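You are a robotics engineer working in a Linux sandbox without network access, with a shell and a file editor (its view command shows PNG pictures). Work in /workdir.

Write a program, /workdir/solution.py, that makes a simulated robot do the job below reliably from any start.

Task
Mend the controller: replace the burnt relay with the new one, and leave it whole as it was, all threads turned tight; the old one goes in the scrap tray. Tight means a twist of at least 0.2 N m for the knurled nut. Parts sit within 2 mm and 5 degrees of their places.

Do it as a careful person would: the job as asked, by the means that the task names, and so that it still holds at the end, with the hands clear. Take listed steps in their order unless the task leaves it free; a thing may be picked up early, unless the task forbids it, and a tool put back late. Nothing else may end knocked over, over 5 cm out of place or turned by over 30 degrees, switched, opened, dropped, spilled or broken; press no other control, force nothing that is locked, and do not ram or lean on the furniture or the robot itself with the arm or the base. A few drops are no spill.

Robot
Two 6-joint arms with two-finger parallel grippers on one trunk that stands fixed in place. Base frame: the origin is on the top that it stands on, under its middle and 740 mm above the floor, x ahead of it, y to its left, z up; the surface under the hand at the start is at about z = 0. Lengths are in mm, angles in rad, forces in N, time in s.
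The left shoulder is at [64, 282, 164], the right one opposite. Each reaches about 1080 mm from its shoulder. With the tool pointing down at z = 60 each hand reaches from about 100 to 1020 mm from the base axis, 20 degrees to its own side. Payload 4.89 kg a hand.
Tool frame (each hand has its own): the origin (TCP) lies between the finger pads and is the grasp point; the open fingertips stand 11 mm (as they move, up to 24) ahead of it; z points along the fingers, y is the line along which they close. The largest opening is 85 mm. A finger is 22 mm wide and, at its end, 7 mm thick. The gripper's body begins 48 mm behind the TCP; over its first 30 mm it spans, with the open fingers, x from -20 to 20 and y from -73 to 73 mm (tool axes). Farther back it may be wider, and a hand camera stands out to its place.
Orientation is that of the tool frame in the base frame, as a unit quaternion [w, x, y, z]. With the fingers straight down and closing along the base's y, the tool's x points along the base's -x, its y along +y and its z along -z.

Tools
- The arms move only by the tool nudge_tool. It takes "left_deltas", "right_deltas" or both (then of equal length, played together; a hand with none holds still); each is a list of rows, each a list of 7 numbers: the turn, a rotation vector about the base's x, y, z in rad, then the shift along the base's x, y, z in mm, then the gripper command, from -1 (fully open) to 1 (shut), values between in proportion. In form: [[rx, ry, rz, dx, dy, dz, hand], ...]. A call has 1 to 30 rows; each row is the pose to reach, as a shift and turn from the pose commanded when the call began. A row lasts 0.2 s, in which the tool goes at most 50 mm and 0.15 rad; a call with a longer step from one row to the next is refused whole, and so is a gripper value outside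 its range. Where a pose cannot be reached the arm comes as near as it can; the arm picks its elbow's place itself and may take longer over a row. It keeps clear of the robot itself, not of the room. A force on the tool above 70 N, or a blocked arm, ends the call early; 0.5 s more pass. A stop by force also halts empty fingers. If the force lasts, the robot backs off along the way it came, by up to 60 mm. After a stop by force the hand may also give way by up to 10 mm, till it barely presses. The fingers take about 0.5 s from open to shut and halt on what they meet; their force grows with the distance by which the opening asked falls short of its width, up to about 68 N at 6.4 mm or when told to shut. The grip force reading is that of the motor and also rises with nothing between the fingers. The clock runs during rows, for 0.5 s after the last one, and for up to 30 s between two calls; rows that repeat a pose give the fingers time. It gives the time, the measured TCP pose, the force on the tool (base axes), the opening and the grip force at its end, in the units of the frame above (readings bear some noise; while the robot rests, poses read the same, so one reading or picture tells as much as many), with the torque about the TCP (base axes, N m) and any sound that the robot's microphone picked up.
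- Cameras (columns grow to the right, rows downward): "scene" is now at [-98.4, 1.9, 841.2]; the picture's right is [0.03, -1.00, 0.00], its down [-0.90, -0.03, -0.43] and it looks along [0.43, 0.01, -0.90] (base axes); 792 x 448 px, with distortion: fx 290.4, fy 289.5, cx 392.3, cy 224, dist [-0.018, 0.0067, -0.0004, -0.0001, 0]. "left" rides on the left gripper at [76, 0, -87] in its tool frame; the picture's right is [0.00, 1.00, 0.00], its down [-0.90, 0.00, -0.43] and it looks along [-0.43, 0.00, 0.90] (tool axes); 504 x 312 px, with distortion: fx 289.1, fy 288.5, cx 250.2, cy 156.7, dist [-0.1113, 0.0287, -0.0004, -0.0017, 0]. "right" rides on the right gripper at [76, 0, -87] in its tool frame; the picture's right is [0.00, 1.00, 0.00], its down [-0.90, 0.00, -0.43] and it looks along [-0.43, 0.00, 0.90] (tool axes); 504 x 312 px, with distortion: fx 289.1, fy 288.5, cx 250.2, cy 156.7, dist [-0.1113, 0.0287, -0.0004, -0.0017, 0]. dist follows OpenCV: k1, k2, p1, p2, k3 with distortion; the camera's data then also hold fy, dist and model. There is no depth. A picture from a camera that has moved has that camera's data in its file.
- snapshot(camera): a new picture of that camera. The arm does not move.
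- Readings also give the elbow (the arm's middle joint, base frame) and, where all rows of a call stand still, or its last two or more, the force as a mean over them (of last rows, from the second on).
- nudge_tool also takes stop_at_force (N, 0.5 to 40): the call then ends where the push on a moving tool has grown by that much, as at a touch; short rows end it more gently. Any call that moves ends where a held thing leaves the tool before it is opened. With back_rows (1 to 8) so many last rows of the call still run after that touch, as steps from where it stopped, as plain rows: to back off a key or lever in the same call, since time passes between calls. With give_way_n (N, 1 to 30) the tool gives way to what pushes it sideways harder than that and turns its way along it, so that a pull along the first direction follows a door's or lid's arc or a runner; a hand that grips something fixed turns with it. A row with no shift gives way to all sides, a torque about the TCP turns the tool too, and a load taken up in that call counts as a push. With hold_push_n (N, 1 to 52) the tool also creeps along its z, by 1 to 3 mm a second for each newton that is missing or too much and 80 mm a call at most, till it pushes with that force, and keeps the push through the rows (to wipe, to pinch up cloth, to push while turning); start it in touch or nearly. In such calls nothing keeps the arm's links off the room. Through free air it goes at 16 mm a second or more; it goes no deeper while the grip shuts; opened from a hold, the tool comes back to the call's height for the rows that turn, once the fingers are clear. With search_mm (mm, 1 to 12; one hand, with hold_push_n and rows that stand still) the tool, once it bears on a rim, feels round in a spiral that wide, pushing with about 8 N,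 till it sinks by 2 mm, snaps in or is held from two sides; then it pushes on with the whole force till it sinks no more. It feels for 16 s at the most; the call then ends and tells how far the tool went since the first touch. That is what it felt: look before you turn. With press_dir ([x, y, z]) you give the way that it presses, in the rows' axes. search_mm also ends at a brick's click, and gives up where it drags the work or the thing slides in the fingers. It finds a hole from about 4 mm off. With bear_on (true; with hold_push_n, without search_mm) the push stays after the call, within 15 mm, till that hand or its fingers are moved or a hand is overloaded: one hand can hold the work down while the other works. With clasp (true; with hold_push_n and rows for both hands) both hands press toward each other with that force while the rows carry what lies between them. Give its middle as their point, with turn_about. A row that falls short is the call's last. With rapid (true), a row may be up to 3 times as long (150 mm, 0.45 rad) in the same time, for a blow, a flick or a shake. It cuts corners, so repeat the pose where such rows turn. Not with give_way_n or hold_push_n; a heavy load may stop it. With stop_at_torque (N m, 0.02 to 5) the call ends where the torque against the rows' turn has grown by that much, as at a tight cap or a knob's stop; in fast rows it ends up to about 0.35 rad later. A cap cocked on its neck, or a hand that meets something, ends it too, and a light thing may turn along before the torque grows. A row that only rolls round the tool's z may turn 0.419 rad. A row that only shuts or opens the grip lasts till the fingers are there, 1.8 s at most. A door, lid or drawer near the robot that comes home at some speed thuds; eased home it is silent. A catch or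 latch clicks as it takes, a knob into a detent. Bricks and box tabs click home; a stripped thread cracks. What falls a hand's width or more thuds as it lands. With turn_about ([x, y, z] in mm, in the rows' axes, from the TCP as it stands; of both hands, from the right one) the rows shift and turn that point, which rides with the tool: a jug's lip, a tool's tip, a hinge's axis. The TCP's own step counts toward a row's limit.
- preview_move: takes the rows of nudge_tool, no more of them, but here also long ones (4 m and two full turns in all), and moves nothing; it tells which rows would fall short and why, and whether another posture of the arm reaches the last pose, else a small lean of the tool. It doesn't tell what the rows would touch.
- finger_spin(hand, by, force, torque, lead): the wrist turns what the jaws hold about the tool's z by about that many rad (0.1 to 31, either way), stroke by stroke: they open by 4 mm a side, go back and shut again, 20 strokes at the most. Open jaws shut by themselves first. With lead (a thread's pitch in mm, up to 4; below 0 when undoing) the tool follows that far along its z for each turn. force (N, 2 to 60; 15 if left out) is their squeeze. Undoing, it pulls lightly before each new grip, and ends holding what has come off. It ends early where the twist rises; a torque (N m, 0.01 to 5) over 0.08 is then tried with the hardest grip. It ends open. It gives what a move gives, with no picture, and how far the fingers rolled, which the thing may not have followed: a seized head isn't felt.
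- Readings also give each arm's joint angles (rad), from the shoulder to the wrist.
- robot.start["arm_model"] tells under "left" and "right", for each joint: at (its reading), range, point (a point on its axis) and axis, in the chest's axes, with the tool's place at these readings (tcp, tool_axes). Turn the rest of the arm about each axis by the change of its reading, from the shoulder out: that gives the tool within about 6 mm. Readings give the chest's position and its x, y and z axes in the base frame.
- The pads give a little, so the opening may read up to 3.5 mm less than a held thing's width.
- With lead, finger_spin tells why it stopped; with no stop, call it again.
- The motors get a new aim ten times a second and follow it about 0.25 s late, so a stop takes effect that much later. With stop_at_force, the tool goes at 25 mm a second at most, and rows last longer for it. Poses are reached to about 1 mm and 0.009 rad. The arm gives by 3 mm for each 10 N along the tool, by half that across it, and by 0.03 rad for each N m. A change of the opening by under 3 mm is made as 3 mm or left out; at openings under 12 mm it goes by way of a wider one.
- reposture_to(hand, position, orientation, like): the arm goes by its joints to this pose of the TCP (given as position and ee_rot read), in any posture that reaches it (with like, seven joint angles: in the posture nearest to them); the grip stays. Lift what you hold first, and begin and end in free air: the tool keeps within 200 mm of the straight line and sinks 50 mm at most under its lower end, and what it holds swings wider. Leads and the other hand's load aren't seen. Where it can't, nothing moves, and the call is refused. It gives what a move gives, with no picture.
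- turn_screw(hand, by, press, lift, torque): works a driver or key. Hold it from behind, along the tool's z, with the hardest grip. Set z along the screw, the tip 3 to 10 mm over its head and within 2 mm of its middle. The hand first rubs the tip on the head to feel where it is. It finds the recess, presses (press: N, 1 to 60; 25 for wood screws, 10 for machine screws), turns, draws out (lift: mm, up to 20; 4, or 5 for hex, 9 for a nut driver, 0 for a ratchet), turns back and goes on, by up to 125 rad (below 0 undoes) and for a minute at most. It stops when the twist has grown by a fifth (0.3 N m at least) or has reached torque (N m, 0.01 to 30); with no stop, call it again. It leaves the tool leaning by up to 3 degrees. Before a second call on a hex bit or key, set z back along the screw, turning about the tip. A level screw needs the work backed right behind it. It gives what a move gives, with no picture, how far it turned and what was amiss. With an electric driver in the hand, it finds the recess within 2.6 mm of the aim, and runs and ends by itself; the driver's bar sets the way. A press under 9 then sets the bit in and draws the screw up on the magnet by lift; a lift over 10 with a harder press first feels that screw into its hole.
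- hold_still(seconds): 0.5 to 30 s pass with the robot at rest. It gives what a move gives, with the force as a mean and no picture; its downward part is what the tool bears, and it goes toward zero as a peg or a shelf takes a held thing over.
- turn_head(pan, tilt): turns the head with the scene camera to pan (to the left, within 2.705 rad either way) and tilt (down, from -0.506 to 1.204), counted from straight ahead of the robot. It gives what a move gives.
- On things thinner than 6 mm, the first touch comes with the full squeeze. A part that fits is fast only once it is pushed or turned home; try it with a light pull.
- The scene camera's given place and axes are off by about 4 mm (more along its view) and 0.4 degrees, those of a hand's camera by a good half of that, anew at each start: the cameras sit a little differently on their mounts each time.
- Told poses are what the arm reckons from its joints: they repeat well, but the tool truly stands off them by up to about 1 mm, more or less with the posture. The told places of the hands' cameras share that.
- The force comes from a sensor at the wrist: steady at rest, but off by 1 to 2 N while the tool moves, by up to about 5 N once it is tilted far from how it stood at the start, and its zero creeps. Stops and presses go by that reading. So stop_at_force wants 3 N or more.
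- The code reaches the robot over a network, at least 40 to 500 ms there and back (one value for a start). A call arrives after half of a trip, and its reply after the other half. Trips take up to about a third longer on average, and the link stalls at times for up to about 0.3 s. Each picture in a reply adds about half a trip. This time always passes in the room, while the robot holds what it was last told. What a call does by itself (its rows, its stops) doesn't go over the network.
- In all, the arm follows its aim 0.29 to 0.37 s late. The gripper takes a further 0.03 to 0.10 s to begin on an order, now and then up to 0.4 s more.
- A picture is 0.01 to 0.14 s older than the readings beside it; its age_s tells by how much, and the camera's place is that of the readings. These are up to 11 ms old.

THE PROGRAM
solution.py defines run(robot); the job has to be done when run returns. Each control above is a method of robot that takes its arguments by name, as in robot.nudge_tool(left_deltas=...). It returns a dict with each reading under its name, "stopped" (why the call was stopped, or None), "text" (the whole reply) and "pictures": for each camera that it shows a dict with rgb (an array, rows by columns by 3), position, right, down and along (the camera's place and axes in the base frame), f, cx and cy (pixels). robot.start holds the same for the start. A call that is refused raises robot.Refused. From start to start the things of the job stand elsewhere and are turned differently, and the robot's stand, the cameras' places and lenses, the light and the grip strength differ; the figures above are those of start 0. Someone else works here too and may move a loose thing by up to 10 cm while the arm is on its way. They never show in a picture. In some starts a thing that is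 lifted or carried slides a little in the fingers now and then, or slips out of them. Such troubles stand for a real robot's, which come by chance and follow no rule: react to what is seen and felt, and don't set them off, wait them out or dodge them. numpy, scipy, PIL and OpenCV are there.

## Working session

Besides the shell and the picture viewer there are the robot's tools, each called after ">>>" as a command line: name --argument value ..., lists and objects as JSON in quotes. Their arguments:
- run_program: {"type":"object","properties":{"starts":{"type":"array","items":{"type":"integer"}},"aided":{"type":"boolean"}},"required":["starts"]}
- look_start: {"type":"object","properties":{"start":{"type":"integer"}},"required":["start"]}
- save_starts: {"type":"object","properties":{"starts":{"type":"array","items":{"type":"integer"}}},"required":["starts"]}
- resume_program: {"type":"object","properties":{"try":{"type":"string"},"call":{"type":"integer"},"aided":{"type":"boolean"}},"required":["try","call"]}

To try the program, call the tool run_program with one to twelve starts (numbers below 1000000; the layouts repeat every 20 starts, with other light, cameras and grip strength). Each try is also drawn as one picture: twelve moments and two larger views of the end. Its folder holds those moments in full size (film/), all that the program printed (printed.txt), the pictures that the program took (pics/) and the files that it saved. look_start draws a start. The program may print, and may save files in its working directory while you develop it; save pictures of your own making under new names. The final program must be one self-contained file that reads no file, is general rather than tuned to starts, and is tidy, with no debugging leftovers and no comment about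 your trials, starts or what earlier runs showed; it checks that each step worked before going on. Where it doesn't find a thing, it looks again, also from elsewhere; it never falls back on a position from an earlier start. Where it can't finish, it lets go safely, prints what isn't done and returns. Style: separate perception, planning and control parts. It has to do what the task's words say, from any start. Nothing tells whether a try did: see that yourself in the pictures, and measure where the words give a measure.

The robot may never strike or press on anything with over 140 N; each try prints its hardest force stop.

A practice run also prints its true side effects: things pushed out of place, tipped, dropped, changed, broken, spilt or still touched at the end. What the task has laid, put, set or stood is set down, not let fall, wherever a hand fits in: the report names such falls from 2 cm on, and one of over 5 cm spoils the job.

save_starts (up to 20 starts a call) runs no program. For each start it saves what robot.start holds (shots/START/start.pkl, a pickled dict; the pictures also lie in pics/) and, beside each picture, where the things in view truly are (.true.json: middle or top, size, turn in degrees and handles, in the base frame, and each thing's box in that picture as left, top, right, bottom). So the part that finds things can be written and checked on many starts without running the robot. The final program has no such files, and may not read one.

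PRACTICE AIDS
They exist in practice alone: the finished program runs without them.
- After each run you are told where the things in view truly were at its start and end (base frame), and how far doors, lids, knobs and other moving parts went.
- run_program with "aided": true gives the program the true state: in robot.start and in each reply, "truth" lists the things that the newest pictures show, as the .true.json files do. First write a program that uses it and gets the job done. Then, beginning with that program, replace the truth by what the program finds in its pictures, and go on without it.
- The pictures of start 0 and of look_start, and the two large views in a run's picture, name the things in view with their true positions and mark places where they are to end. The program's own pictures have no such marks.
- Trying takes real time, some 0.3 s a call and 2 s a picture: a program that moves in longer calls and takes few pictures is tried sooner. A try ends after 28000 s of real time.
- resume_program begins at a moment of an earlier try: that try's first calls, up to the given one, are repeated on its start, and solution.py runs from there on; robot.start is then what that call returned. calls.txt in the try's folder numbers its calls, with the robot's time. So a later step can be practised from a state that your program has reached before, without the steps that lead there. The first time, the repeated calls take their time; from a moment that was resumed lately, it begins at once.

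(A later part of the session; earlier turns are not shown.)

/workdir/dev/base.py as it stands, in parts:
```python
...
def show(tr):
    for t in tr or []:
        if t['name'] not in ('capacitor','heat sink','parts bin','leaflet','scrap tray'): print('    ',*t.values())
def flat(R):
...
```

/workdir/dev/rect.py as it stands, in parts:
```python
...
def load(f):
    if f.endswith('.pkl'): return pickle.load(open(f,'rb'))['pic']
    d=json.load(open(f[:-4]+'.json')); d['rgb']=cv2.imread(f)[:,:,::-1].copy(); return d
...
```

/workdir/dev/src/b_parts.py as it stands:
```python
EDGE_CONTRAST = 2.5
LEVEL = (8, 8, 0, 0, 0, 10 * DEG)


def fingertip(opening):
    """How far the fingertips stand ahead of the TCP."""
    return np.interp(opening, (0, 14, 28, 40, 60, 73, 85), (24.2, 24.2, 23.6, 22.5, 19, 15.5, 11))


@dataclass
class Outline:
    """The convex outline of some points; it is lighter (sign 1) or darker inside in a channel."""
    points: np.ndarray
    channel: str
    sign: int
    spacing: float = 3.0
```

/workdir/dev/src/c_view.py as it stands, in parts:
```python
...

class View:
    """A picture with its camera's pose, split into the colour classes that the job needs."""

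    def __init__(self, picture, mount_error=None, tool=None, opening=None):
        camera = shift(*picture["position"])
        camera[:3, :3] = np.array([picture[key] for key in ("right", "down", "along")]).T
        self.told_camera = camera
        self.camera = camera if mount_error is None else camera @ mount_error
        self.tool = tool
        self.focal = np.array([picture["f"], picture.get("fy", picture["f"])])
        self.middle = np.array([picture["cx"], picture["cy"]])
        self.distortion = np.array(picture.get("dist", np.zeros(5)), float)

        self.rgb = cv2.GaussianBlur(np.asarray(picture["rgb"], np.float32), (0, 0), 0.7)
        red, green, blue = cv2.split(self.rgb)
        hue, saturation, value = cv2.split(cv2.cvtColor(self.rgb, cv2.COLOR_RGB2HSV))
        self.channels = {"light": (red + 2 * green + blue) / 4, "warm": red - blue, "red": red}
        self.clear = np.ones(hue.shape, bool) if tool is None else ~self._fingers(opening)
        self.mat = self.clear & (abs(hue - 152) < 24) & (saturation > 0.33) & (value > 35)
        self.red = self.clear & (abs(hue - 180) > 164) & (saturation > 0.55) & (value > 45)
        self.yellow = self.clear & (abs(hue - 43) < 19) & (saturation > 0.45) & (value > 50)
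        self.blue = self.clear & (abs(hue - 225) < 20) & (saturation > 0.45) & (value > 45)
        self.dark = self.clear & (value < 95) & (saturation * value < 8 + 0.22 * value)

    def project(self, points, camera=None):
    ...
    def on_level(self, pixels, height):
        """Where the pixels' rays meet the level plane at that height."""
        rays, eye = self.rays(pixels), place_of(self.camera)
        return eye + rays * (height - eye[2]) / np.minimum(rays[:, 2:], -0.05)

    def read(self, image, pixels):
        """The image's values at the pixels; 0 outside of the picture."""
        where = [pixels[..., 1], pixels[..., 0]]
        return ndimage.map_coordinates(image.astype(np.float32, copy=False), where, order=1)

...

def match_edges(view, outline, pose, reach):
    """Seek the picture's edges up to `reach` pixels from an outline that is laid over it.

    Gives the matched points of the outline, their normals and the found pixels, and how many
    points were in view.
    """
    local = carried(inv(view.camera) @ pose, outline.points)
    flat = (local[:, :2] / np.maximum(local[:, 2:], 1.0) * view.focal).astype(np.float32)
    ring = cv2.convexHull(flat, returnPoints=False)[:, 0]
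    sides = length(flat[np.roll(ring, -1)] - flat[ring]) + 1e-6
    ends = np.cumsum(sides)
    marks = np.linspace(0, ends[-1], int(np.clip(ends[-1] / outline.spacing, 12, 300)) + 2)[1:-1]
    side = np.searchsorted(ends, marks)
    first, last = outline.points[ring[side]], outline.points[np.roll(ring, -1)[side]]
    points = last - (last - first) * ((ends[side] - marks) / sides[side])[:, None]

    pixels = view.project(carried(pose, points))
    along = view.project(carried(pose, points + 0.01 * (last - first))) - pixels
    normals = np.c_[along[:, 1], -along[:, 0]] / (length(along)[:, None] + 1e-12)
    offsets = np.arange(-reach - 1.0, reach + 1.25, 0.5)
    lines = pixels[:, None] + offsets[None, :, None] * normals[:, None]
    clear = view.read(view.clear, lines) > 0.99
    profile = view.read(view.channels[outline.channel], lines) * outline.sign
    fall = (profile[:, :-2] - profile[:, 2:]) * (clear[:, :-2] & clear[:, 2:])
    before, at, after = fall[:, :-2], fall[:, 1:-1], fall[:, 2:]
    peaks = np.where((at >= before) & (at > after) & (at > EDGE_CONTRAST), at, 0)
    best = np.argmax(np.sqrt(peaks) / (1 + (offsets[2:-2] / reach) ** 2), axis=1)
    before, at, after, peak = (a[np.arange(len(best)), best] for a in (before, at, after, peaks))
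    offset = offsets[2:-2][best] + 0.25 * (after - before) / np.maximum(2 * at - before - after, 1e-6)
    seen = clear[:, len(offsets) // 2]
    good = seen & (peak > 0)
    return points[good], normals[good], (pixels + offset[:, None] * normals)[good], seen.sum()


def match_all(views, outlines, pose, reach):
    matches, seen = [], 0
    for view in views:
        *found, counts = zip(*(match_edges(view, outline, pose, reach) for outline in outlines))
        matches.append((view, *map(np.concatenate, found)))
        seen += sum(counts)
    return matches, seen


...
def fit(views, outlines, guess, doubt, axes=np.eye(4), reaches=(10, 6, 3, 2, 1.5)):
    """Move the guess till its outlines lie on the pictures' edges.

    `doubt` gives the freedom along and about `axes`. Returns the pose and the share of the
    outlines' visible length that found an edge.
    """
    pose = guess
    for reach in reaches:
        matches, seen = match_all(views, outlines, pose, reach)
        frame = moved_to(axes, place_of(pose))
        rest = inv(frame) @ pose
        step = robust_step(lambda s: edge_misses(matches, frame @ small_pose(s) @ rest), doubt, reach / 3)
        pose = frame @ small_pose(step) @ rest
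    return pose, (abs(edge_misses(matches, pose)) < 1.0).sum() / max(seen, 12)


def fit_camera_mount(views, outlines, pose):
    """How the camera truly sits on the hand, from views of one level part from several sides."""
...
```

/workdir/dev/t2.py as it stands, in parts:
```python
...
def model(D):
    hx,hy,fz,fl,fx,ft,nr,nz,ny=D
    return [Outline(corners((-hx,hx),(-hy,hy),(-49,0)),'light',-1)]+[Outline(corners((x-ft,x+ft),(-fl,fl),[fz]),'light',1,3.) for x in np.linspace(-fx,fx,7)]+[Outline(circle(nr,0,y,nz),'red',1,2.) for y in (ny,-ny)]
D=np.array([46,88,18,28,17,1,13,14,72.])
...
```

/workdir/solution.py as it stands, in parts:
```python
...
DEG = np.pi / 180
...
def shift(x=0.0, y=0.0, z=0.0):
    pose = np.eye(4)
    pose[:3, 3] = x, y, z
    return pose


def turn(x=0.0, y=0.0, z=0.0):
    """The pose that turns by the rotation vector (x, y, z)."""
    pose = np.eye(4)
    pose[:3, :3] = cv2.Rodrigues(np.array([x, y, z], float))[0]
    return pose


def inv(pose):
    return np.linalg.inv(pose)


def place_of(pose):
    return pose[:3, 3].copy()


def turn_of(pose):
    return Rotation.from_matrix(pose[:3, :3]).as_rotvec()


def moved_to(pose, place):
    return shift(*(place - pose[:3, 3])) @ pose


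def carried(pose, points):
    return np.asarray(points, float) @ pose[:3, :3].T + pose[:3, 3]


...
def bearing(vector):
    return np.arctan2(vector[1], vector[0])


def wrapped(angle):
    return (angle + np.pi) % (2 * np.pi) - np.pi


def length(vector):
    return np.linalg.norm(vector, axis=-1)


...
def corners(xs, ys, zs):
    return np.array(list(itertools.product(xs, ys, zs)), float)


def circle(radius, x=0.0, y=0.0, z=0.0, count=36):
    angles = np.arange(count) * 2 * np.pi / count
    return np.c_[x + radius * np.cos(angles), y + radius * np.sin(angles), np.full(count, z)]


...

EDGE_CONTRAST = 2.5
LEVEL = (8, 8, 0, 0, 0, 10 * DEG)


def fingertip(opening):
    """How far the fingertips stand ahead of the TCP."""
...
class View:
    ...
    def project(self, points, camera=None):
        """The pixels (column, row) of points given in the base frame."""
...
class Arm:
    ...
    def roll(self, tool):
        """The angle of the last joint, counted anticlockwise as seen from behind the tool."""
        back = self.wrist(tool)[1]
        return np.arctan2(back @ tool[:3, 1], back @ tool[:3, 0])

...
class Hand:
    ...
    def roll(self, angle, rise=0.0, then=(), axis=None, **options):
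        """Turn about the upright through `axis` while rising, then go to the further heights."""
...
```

View /workdir/tmp/m.png

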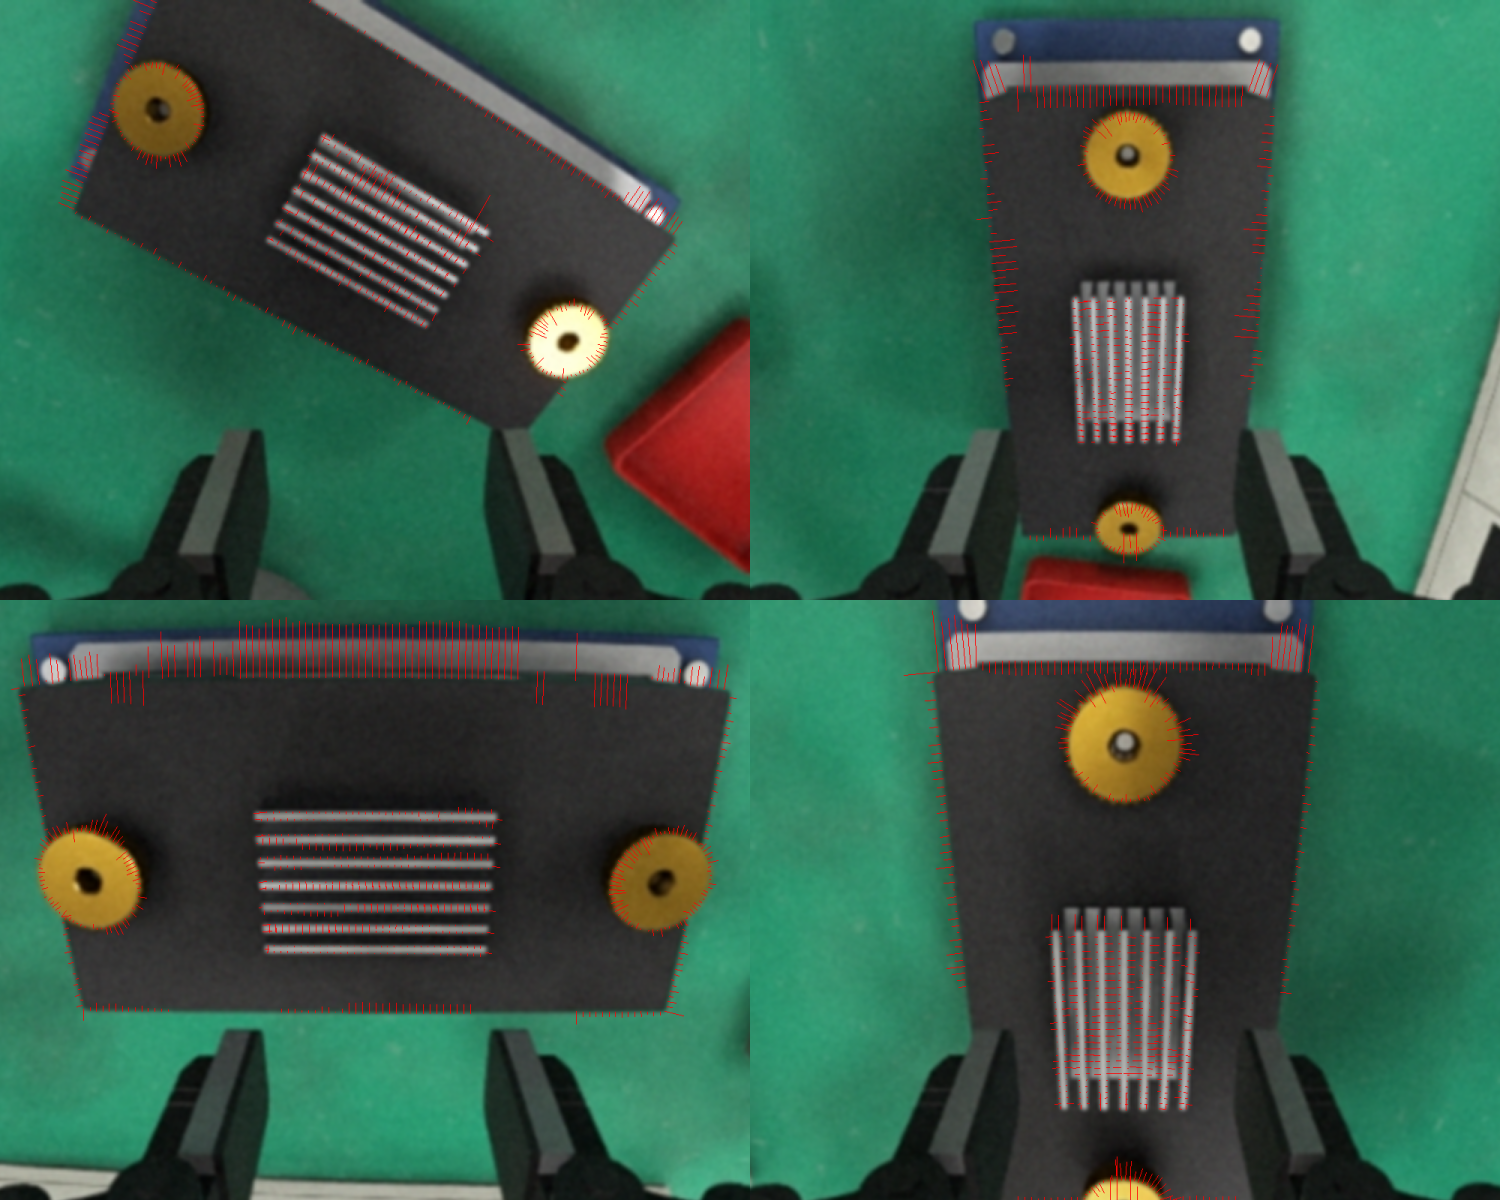

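```bash
cd /workdir && python3 - <<'EOF'
import re
p='dev/src/b_parts.py'; s=open(p).read()
s=s.replace("    spacing: float = 3.0\n","    spacing: float = 3.0\n    lowest: float = -np.inf\n"); open(p,'w').write(s)
p='dev/src/c_view.py'; s=open(p).read()
s=s.replace("seen = clear[:, len(offsets) // 2]","seen = clear[:, len(offsets) // 2] & (points[:, 2] > outline.lowest)"); open(p,'w').write(s)
s=open('dev/t2.py').read()
s=s.replace("(-49,0)),'light',-1)]","(-49,0)),'light',-1,3,-.1)]"); open('dev/t2.py','w').write(s)
EOF
cat dev/src/*.py > solution.py; python3 dev/t2.py; cat > dev/t1.py <<'EOF'
import sys,pickle,glob,time; sys.path.insert(0,'.')
from solution import *
np.set_printoptions(precision=2,suppress=True,linewidth=200)
LID=[Outline(corners((-46,46),(-88,88),(-49,0)),'light',-1,3,-.1)]+[Outline(corners((x-1,x+1),(-28,28),[18]),'light',1,5.) for x in np.linspace(-17,17,7)]
NUT=[Outline(circle(13),'red',1,2.)]
ALL=LID+[Outline(circle(13,0,y,14),'red',1,2.) for y in (72,-72)]
A=[]
for s in (0,1,3,4,7,8,9,10,11,13,15,17):
    d=pickle.load(open(f'runs/018_start{s}/data.pkl','rb'))
    c=np.array([t['centre'] for t in d[0]['truth'] if t['name']=='finned lid'][0])
    vs=[View(e['pic'],None,e['tool'],e['opening']) for e in d[1:6]]
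    err,pose,sc=fit_camera_mount(vs,ALL,shift(c[0]+3,c[1]-3,71))
    print(s,'t',place_of(err),'r',turn_of(err)/DEG,'lid',place_of(pose)[:2]-c[:2],round(turn_of(pose)[2]/DEG,2),'sc %.2f'%sc)
    a=[]
    for v in vs:
        p,sc=fit([v],LID,pose,(5,5,5,0,0,.1),reaches=(2,1.5,1.5)); o=[*place_of(inv(pose)@p),turn_of(inv(pose)@p)[2]/DEG]
        for y in (72,-72):
            g=pose@shift(0,y,14)
            q,s2=fit([v],NUT,g,(5,5,0,0,0,0),reaches=(6,3,2,1.5)); o+= [*place_of(inv(g)@q)[:2]]
            q,s2=fit([v],NUT,g,(5,5,5,0,0,0),reaches=(6,3,2,1.5)); o+= [q[2,3]-85]
        a.append(o)
    A.append(a)
print(np.mean(A,0)); print(np.std(A,0))
EOF
python3 dev/t1.py
```

```text
0 t [-0.59  0.36  0.33] r [ 0.15 -0.05 -0.06] [46.68 89.03 18.59 28.14 17.11  1.02 13.05 14.59 72.36] rms 0.16 [0.04, 0.01]
1 t [ 0.66 -0.1   0.73] r [-0.05  0.38  0.05] [46.51 88.6  18.62 27.97 17.    0.95 13.04 14.46 72.01] rms 0.16 [0.04, 0.05]
3 t [ 1.6  -0.15 -0.65] r [-0.12 -0.13 -0.01] [46.83 89.06 19.13 27.99 17.03  0.95 12.94 15.31 72.08] rms 0.16 [0.05, 0.02]
4 t [ 0.53 -0.84  4.51] r [ 0.12  0.36 -0.09] [46.27 88.3  18.17 28.02 17.    1.05 12.99 14.18 71.95] rms 0.16 [0.04, 0.05]
7 t [ 0.71 -0.95  5.  ] r [-0.22  0.17 -0.17] [46.13 88.02 18.16 28.05 16.98  1.16 12.97 14.29 71.77] rms 0.16 [0.04, 0.05]
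8 t [-0.78 -2.01  0.84] r [-0.07  0.23 -0.31] [46.56 88.66 18.83 27.92 17.    1.   12.97 14.88 71.88] rms 0.15 [0.04, 0.04]
9 t [-0.3   0.52  1.89] r [-0.2   0.08  0.29] [46.26 88.35 17.98 28.3  17.09  1.11 13.06 14.13 72.23] rms 0.16 [0.03, 0.02]
10 t [1.14 1.75 4.24] r [ 0.23  0.25 -0.17] [46.5  89.02 18.47 28.2  17.12  1.03 13.15 14.44 72.35] rms 0.16 [0.04, 0.03]
11 t [ 0.53 -1.23  1.32] r [ 0.19  0.27 -0.11] [46.84 89.29 19.37 27.97 17.05  0.93 12.9  15.27 72.1 ] rms 0.17 [0.04, 0.03]
13 t [-1.4  -1.07  5.13] r [-0.28  0.13  0.07] [45.88 87.58 17.55 27.89 16.93  1.09 12.85 13.8  71.66] rms 0.16 [0.03, 0.05]
15 t [ 0.79 -1.79  2.01] r [ 0.22  0.25 -0.12] [46.67 88.8  19.02 28.12 17.05  1.15 13.16 14.88 72.11] rms 0.17 [0.04, 0.04]
17 t [-0.81  0.74 -5.3 ] r [0.02 0.12 0.02] [46.93 89.01 19.86 27.86 16.96  1.   12.97 15.74 71.81] rms 0.16 [0.05, 0.05]
0 t [-0.49 -0.49  2.19] r [ 0.02 -0.07 -0.07] lid [ 0.87 -0.75] 0.19 sc 0.92
1 t [ 0.56 -0.7   1.68] r [-0.14  0.41  0.02] lid [ 0.5  -0.83] -0.06 sc 0.92
3 t [ 1.54 -0.96  1.19] r [-0.19 -0.11 -0.03] lid [-0.1   0.01] -0.04 sc 0.89
4 t [ 0.4  -1.06  4.97] r [ 0.08  0.39 -0.13] lid [0.31 0.02] 0.05 sc 0.93
7 t [ 0.6  -1.04  5.02] r [-0.23  0.2  -0.19] lid [ 0.09 -0.12] 0.05 sc 0.93
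8 t [-0.83 -2.58  1.83] r [-0.13  0.25 -0.32] lid [-0.14 -0.1 ] 0.36 sc 0.93
9 t [-0.28  0.44  2.71] r [-0.19  0.08  0.31] lid [-0.38  0.17] -0.08 sc 0.92
10 t [1.19 1.01 5.89] r [ 0.11  0.24 -0.18] lid [-0.18 -0.49] 0.15 sc 0.93
11 t [ 0.47 -2.28  3.18] r [ 0.07  0.29 -0.17] lid [ 0.38 -0.25] 0.04 sc 0.90
13 t [-1.45 -0.48  4.29] r [-0.15  0.14  0.1 ] lid [-0.11 -0.33] 0.09 sc 0.92
15 t [ 0.69 -2.59  3.56] r [ 0.13  0.27 -0.14] lid [0.12 0.17] 0.14 sc 0.90
17 t [-0.83 -0.28 -3.76] r [-0.05  0.13 -0.01] lid [0.62 0.45] 0.11 sc 0.88
[[ 0.06 -0.04  0.28  0.02  0.08 -0.15  0.07 -0.04  0.13  3.44]
 [ 0.01  1.72  2.09 -0.1   0.08  0.06 -1.62  0.06  0.24  1.34]
 [-0.06  0.03  0.11  0.02  0.03 -0.29  0.59  0.11  0.26 -0.65]
 [-0.01  0.05  0.13 -0.01  0.13  0.05  0.36  0.    0.19 -2.02]
 [ 0.03 -0.75  1.75  0.07  0.04 -0.31  1.24  0.07  0.07 -1.8 ]]
[[0.06 0.07 0.21 0.03 0.06 0.08 0.73 0.12 0.18 1.66]
 [0.08 0.73 0.57 0.12 0.09 0.1  1.04 0.07 0.22 1.79]
 [0.06 0.09 0.14 0.03 0.07 0.11 0.75 0.09 0.16 0.83]
 [0.01 0.29 0.13 0.03 0.07 0.2  1.85 0.1  0.17 1.1 ]
 [0.09 1.48 2.09 0.12 0.06 0.13 2.09 0.09 0.08 1.33]]
```

```bash
cd /workdir && cat > dev/t3.py <<'EOF'
import sys,pickle,glob,time; sys.path.insert(0,'.')
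from solution import *
ims=[]
for s in (0,1,3,4,7,8,9,10,11,13,15,17):
    d=pickle.load(open(f'runs/018_start{s}/data.pkl','rb'))
    c=np.array([t['centre'] for t in d[0]['truth'] if t['name']=='new relay'][0])
    for e in d[6:9]:
        v=View(e['pic'],None,e['tool'],e['opening']); u=v.project(c).astype(int)
        im=e['pic']['rgb'][u[1]-42:u[1]+42,u[0]-42:u[0]+42,::-1]
        ims.append(cv2.resize(im,None,fx=2,fy=2,interpolation=cv2.INTER_CUBIC))
cv2.imwrite('tmp/m.png',np.vstack([np.hstack(ims[i:i+9]) for i in range(0,36,9)]))
EOF
python3 dev/t3.py
```

```text
(no output)
```

View /workdir/tmp/m.png

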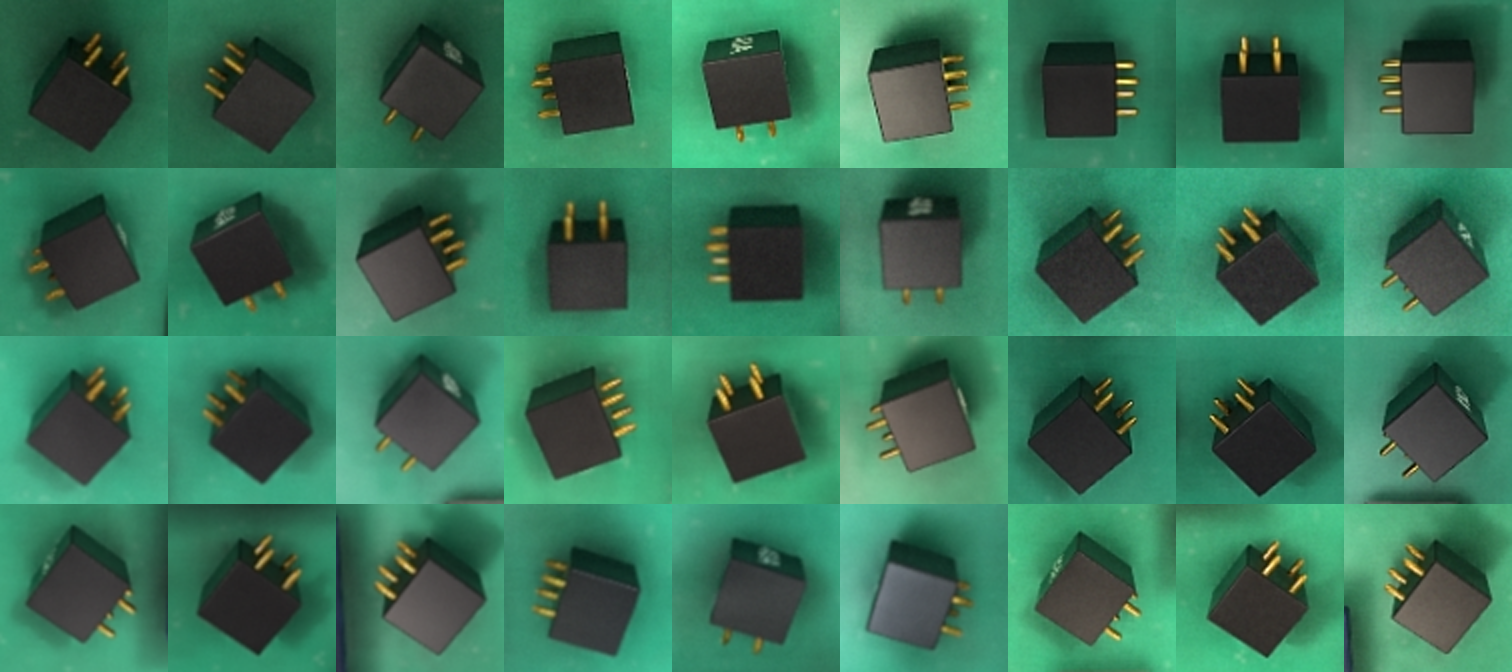

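```bash
cd /workdir/dev/src && cat > b_parts.py <<'EOF'
# ======================================================================================
# The parts
# ======================================================================================
# A part's frame lies in the middle of its body, with y along its length and z up.
# The controller's frame lies on the bench under its middle.

STUD_Y, STUD_TOP = 72.0, 78.0
SOCKET_YS = (-44.0, 0.0, 44.0)
BOARD_Z = 23.5
RELAY_SEAT, BAR_SEAT, LID_SEAT, NUT_SEAT = 45.0, 63.0, 46.5, 78.0
THREAD_PITCH = 1.0
TRAY_FLOOR = 4.0


@dataclass
class Outline:
    """The convex outline of some points of a part, to be laid on a picture's edges."""
    points: np.ndarray
    channel: str = None         # in which the inside is lighter; None takes any change of colour
    facing: np.ndarray = None   # of a flat face that is seen from this side only
    lowest: float = -np.inf     # what lies lower on the part is left out


@dataclass(eq=False)
class Part:
    name: str
    size: tuple
    colour: str
    outlines: list              # the first one frames the whole top
    grip_axes: tuple = ((1, 0, 0),)
    width: float = 0.0          # between the fingers
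    handle: float = 0.0         # height of the gripped spot over the middle
    bite: float = 0.0           # how far the fingertips go past that spot
    legs: float = 0.0           # what stands out below the body
    crown: float = 0.0          # and above it
    pose: np.ndarray = None
    fitted: bool = True         # sits in the controller
    fallen: bool = False        # was dropped and may lie anyhow

    def box(self):
        x, y, z = np.array(self.size) / 2
        return (-x, x), (-y, y), (-z - self.legs, z + self.crown)

    def resting(self, attitude, x, y, floor=0.0):
        """The part's pose when it rests on a floor, turned like `attitude`."""
        attitude = moved_to(attitude, np.zeros(3))
        return shift(x, y, floor - carried(attitude, corners(*self.box()))[:, 2].min()) @ attitude


def make_nut():
    axes = tuple((np.cos(a), np.sin(a), 0) for a in np.arange(6) * np.pi / 6)
    return Part("nut", (26, 26, 14), "gold", [Outline(circle(13, z=7), "red")], axes, 25.5, bite=5)


def make_lid():
    top = Outline(corners((-46.3, 46.3), (-88.4, 88.4), (-24.5, 24.5)), lowest=24.4)
    fins = [Outline(corners((x - 1, x + 1), (-28, 28), [42.5]), "light") for x in np.linspace(-17, 17, 7)]
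    return Part("lid", (92, 176, 49), "grey", [top, *fins], width=36, handle=33.5, bite=6, crown=18)


def make_bar():
    prism = np.r_[corners((-9, 9), (-76, 76), (-5, 5)), corners((-5, 5), (-80, 80), (-5, 5))]
    return Part("bar", (18, 160, 10), "yellow", [Outline(prism, "warm")], width=18, bite=3.5)


def make_relay(name):
    body = corners((-14, 14), (-14, 14), (-13, 13))
    faces = [Outline(body[body @ normal > 0], facing=normal) for normal in np.r_[np.eye(3), -np.eye(3)]]
    return Part(name, (28, 28, 26), "grey", [Outline(body), *faces], ((1, 0, 0), (0, 1, 0)), 28, bite=3, legs=8)


def make_tray():
    return Part("tray", (96, 124, 22), "red", [Outline(corners((-48, 48), (-62, 62), (-11, 11)), "warm")])


CLOSED = ([Outline(o.points + [0, 0, LID_SEAT], o.channel, lowest=o.lowest + LID_SEAT) for o in make_lid().outlines]
          + [Outline(circle(13, y=y, z=NUT_SEAT + 7), "red") for y in (-STUD_Y, STUD_Y)])
BOARD = [Outline(corners((-37.5, 37.5), (-62.5, 62.5), [BOARD_Z]), "green")]
PINS = corners((-9, -6, 6, 9), (-9, -6, 6, 9), (-16, -18, -20))
OPEN_CONTROLLER = [((-62, 62), (-112, 112), (0, 10)), ((-56, 56), (-98, 98), (0, 26)),
                   ((-19, 19), (-64, 64), (0, 58)), ((-6, 6), (-78, -66), (0, STUD_TOP)),
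                   ((-6, 6), (66, 78), (0, STUD_TOP))]


def fingertip(opening):
    """How far the fingertips stand ahead of the TCP."""
    return np.interp(opening, (0, 14, 28, 40, 60, 73, 85), (24.2, 24.2, 23.6, 22.5, 19, 15.5, 11))


EOF
python3 - <<'EOF'
p='c_view.py'; s=open(p).read()
a=s.index("def match_edges"); b=s.index("def match_all")
s=s[:a]+'''def match_edges(view, outline, pose, reach):
    """Seek the picture's edges up to `reach` pixels from an outline that is laid over it.

    Gives the matched points of the outline, their normals and the found pixels, and how many
    points were in view.
    """
    local = carried(inv(view.camera) @ pose, outline.points)
    flat = (local[:, :2] / np.maximum(local[:, 2:], 20.0) * view.focal).astype(np.float32)
    ring = cv2.convexHull(flat, returnPoints=False)[:, 0]
    counts = np.clip(length(flat[np.roll(ring, -1)] - flat[ring]) / 4, 1, 24).astype(int)
    side = np.repeat(np.arange(len(ring)), counts)
    first, last = outline.points[ring[side]], outline.points[np.roll(ring, -1)[side]]
    points = first + (last - first) * np.concatenate([(np.arange(n) + 0.5) / n for n in counts])[:, None]

    pixels = view.project(carried(pose, points))
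    along = view.project(carried(pose, points + 0.01 * (last - first))) - pixels
    normals = np.c_[along[:, 1], -along[:, 0]] / (length(along)[:, None] + 1e-12)
    offsets = np.arange(-reach - 1.0, reach + 1.25, 0.5)
    lines = pixels[:, None] + offsets[None, :, None] * normals[:, None]
    clear = view.read(view.clear, lines) > 0.99
    if outline.channel:
        profile = view.read(view.channels[outline.channel], lines)
        fall = profile[:, :-2] - profile[:, 2:]
    else:
        profile = np.stack([view.read(plane, lines) for plane in cv2.split(view.rgb)], axis=-1)
        fall = length(profile[:, :-2] - profile[:, 2:]) / 1.5
    fall = fall * (clear[:, :-2] & clear[:, 2:])
    before, at, after = fall[:, :-2], fall[:, 1:-1], fall[:, 2:]
    peaks = np.where((at >= before) & (at > after) & (at > EDGE_CONTRAST), at, 0)
    best = np.argmax(np.sqrt(peaks) / (1 + (offsets[2:-2] / reach) ** 2), axis=1)
    before, at, after, peak = (a[np.arange(len(best)), best] for a in (before, at, after, peaks))
    offset = offsets[2:-2][best] + 0.25 * (after - before) / np.maximum(2 * at - before - after, 1e-6)

    seen = clear[:, len(offsets) // 2] & (points[:, 2] > outline.lowest)
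    if outline.facing is not None:
        to_eye = place_of(inv(pose) @ view.camera) - points
        seen &= to_eye @ outline.facing > 0.15 * length(to_eye)
    good = seen & (peak > 0)
    return points[good], normals[good], (pixels + offset[:, None] * normals)[good], seen.sum()


'''+s[b:]
s=s.replace('''self.channels = {"light": (red + 2 * green + blue) / 4, "warm": red - blue, "red": red}''','''self.channels = {"light": (red + 2 * green + blue) / 4, "red": red, "warm": red - blue,
                         "green": green - 1.5 * red}''')
s=s.replace('''        self.dark = self.clear & (value < 95) & (saturation * value < 8 + 0.22 * value)
''','''        self.gold = self.yellow | self.clear & (red > 235) & (green > 215)
        self.grey = self.clear & (value < 170) & ~(self.mat | self.red | self.yellow | self.blue)
''')
s=s.replace("class View:","EDGE_CONTRAST = 2.5\nLEVEL = (8, 8, 0, 0, 0, 10 * DEG)       # the freedom of a part that rests on a known floor\n\n\nclass View:")
open(p,'w').write(s)
EOF
cat > d_find.py <<'EOF'
def plan_view(view, image, middle, radius, cell):
    """The image as seen from straight above, on the level through `middle`; [i, j] is x, y."""
    steps = np.arange(-radius, radius + cell / 2, cell)
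    points = middle + np.stack(np.meshgrid(steps, steps, [0.0], indexing="ij"), axis=-1)[:, :, 0]
    return view.read(image, view.project(points)), points


def sightings(view, colour, size, middle, radius, most=4):
    """Poses on the level through `middle` at which a patch of that colour and size shows."""
    cell = max(min(size) / 14, radius / 200)
    patch, points = plan_view(view, getattr(view, colour), middle, radius + max(size) / 2, cell)
    clear, _ = plan_view(view, view.clear, middle, radius + max(size) / 2, cell)
    patch += 0.5 * (1 - clear)
    half = int(np.hypot(*size) / 2 / cell) + 5
    x, y = np.mgrid[-half:half + 1, -half:half + 1] * cell
    yaws = np.arange(0, np.pi / 2 if size[0] == size[1] else np.pi, min(size) / max(size) / 6 + 2 * DEG)
    scores = []
    for yaw in yaws:
        outside = np.maximum(abs(x * np.cos(yaw) + y * np.sin(yaw)) - size[0] / 2,
                             abs(y * np.cos(yaw) - x * np.sin(yaw)) - size[1] / 2) / cell
        inner, ring = outside < -0.5, abs(outside - 2) < 1.5
        scores.append(cv2.filter2D(patch, -1, (inner / inner.sum() - 0.5 * ring / ring.sum()).astype(np.float32)))
    best, best_yaw = np.max(scores, axis=0), yaws[np.argmax(scores, axis=0)]
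    best[length(points - middle) > radius] = 0
    poses = []
    while len(poses) < most and best.max() > 0.55:
        peak = np.unravel_index(best.argmax(), best.shape)
        poses.append(shift(*points[peak]) @ turn(z=best_yaw[peak]))
        best[length(points - points[peak]) < 0.6 * max(size)] = 0
    return poses


def find_controller(view):
    """The closed controller's rough pose: a dark lid with a gold nut near each end."""
    found = []
    for top in sightings(view, "grey", (92, 176), np.array([350, 0, 71.0]), 420, most=10):
        nuts = [sightings(view, "gold", (23, 23), carried(top, (0, y, 14)), 35, most=1) for y in (-STUD_Y, STUD_Y)]
        if all(nuts):
            right, left = sorted((place_of(nut[0]) for nut in nuts), key=lambda place: place[1])
            pose = shift(*(right + left)[:2] / 2) @ turn(z=bearing(left - right) - np.pi / 2)
            around = view.share(view.mat, carried(pose, circle(150)))
            found.append((around - abs(length(left - right) - 2 * STUD_Y) / 20, pose))
    score, pose = max(found, key=lambda entry: entry[0], default=(0, None))
    return pose if score > 0.2 else None


def find_level(view, part, near, radius, floor=0.0):
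    """Likely poses of a part that rests the right way up on a floor, with their edge shares."""
    top = floor + part.legs + part.size[2]
    found = []
    for guess in sightings(view, part.colour, part.size[:2], np.array([*near[:2], top]), radius):
        pose, _ = fit([view], part.outlines[:1], guess @ shift(z=-part.size[2] / 2), LEVEL, reaches=(14, 8, 4, 2))
        found.append(fit([view], part.outlines, pose, LEVEL, reaches=(3, 1.5, 1.5)))
    return found


def label_match(view, pose):
    """How much the relay's top looks like its label, 40A, written along the relay's -y."""
    label = np.zeros((112, 112), np.uint8)
    for stroke in ([(32, 72), (32, 40), (14, 64), (38, 64)], [(72, 72), (85, 40), (98, 72)], [(76, 64), (94, 64)]):
        cv2.polylines(label, [np.array(stroke)], False, 255, 6)
    cv2.ellipse(label, (54, 56), (9, 16), 0, 0, 360, 255, 6)
    label = cv2.GaussianBlur(label, (0, 0), 2.5)[6:-6:2, 6:-6:2]
    row, column = np.mgrid[6:106:2, 6:106:2]
    points = np.stack([14 - row / 4, 14 - column / 4, 13 + 0 * row], axis=-1)
    top = view.read(view.channels["light"], view.project(carried(pose, points)))
    return np.corrcoef(top.ravel() + 1e-6 * row.ravel(), label.ravel())[0, 1]


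def find_relay(view, part, near, radius, floor=0.0):
    """Likely poses of a relay on a floor, on whichever face it rests, with their edge shares."""
    found = []
    for top in sightings(view, part.colour, (28, 28), np.array([*near[:2], floor + 28]), radius, most=6):
        cube, _ = fit([view], part.outlines, top @ shift(z=-14), LEVEL, reaches=(10, 6, 3))
        options = []
        for quarter, tilt in itertools.product(range(4), (0, np.pi / 2, np.pi)):
            pose = part.resting(cube @ turn(z=quarter * np.pi / 2) @ turn(x=tilt), 0, 0, floor)
            pose = moved_to(pose, view.on_level(view.project(place_of(cube)), pose[2, 3])[0])
            pins = view.share(view.gold, carried(pose, PINS))
            options.append((label_match(view, pose) - 0.3 if tilt == 0 else pins, pose))
        evidence, pose = max(options, key=lambda option: option[0])
        pose, share = fit([view], part.outlines, pose, LEVEL, reaches=(4, 2, 1.5))
        found.append((pose, share if evidence > 0.04 else share / 2))
    return found


def find(view, part, near, radius, floor=0.0, avoid=()):
    """The part's pose within `radius` of `near`, or None; places to avoid hold look-alikes."""
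    found = (find_relay if part.legs else find_level)(view, part, near, radius, floor)
    found = [(share, pose) for pose, share in found
             if share > 0.62 and all(length(pose[:2, 3] - place[:2]) > 20 for place in avoid)]
    return max(found, key=lambda entry: entry[0], default=(0, None))[1]


EOF
cd /workdir; cat dev/src/*.py > solution.py; cat > dev/t3.py <<'EOF'
import sys,pickle,glob,time,json; sys.path.insert(0,'.')
from solution import *
np.set_printoptions(precision=1,suppress=True,linewidth=200)
for s in range(20):
    st=pickle.load(open(f'shots/{s}/start.pkl','rb')); v=View(st['pictures']['scene'])
    tr=json.load(open(glob.glob(f'shots/{s}/pics/*scene.true.json')[0])); tr=tr.get('things',tr) if isinstance(tr,dict) else tr
    get=lambda n:np.array(([t.get('centre',t.get('middle',t.get('top'))) for t in tr if t['name']==n]+[[0,0,0]])[0])
    t0=time.time(); c=find_controller(v); t=find(v,make_tray(),place_of(c),400); rs=find_relay(v,make_relay('n'),place_of(c),400)
    print(s,(place_of(c)-get('finned lid'))[:2],round(turn_of(c)[2]/DEG,1),None if t is None else (place_of(t)-get('scrap tray'))[:2],[(int(length((place_of(p)-get('new relay'))[:2])),round(sh,2)) for p,sh in rs].__repr__().replace('np.float64',''),'%.1f'%(time.time()-t0))
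for s in (0,1,3,4,7,8,9,10,11,13,15,17):
    d=pickle.load(open(f'runs/018_start{s}/data.pkl','rb'))
    c=np.array([t['centre'] for t in d[0]['truth'] if t['name']=='finned lid'][0])
    r=[t for t in d[0]['truth'] if t['name']=='new relay'][0]
    vs=[View(e['pic'],None,e['tool'],e['opening']) for e in d[1:6]]
    err,pose,sc=fit_camera_mount(vs,CLOSED,shift(c[0]+3,c[1]-3,0))
    print(s,place_of(err),'%.2f'%sc,end=' | ')
    for e in d[6:9]:
        v=View(e['pic'],err,e['tool'],e['opening']); f=sorted(find_relay(v,make_relay('n'),np.array(r['centre']),130),key=lambda x:-x[1])
        p=f[0][0]; print(carried(p,(0,0,-4))-r['centre'],round(wrapped(bearing(-p[:3,2])-list(r.values())[3]*DEG)/DEG),[float(round(x[1],2)) for x in f[:2]],end=' ')
    print()
EOF
python3 dev/t3.py
```

```text
Traceback (most recent call last):
  File "/workdir/dev/t3.py", line 8, in <module>
    t0=time.time(); c=find_controller(v); t=find(v,make_tray(),place_of(c),400); rs=find_relay(v,make_relay('n'),place_of(c),400)
                                                               ~~~~~~~~^^^
  File "/workdir/solution.py", line 41, in place_of
    return pose[:3, 3].copy()
           ~~~~^^^^^^^
TypeError: 'NoneType' object is not subscriptable
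```

```bash
cd /workdir; cat > dev/masks.py <<'EOF'
import numpy as np,cv2
def show_masks(v):
    im=np.zeros(v.rgb.shape,np.uint8)+200
    for m,c in ((v.mat,(0,140,0)),(v.grey,(50,50,50)),(v.red,(0,0,255)),(v.gold,(0,220,255)),(v.blue,(255,0,0)),(~v.clear,(120,0,120))): im[m]=c
    return np.hstack([v.rgb[:,:,::-1].astype(np.uint8),im])
EOF
python3 - <<'EOF'
import sys,pickle; sys.path[:0]=['.','dev']
from solution import *
from masks import *
st=pickle.load(open(f'shots/0/start.pkl','rb')); v=View(st['pictures']['scene'])
for t in sightings(v,"grey",(92,176),np.array([350,0,71.]),420,10): print(place_of(t).round(),round(turn_of(t)[2]/DEG))
d=pickle.load(open(f'runs/018_start13/data.pkl','rb')); e=d[7]; v2=View(e['pic'],None,e['tool'],e['opening'])
a=show_masks(v); b=show_masks(v2)
cv2.imwrite('tmp/m.png',np.vstack([a,cv2.resize(b,(a.shape[1],490))]))
EOF
```

```text
[230.  37.  71.] 0
[-53.  -9.  71.] 98
[  85. -324.   71.] 28
[473.  11.  71.] 91
[427. 287.  71.] 0
[ 98. 313.  71.] 140
[532. 366.  71.] 112
[ 696. -179.   71.] 14
[703. -68.  71.] 154
[598.  31.  71.] 126
```

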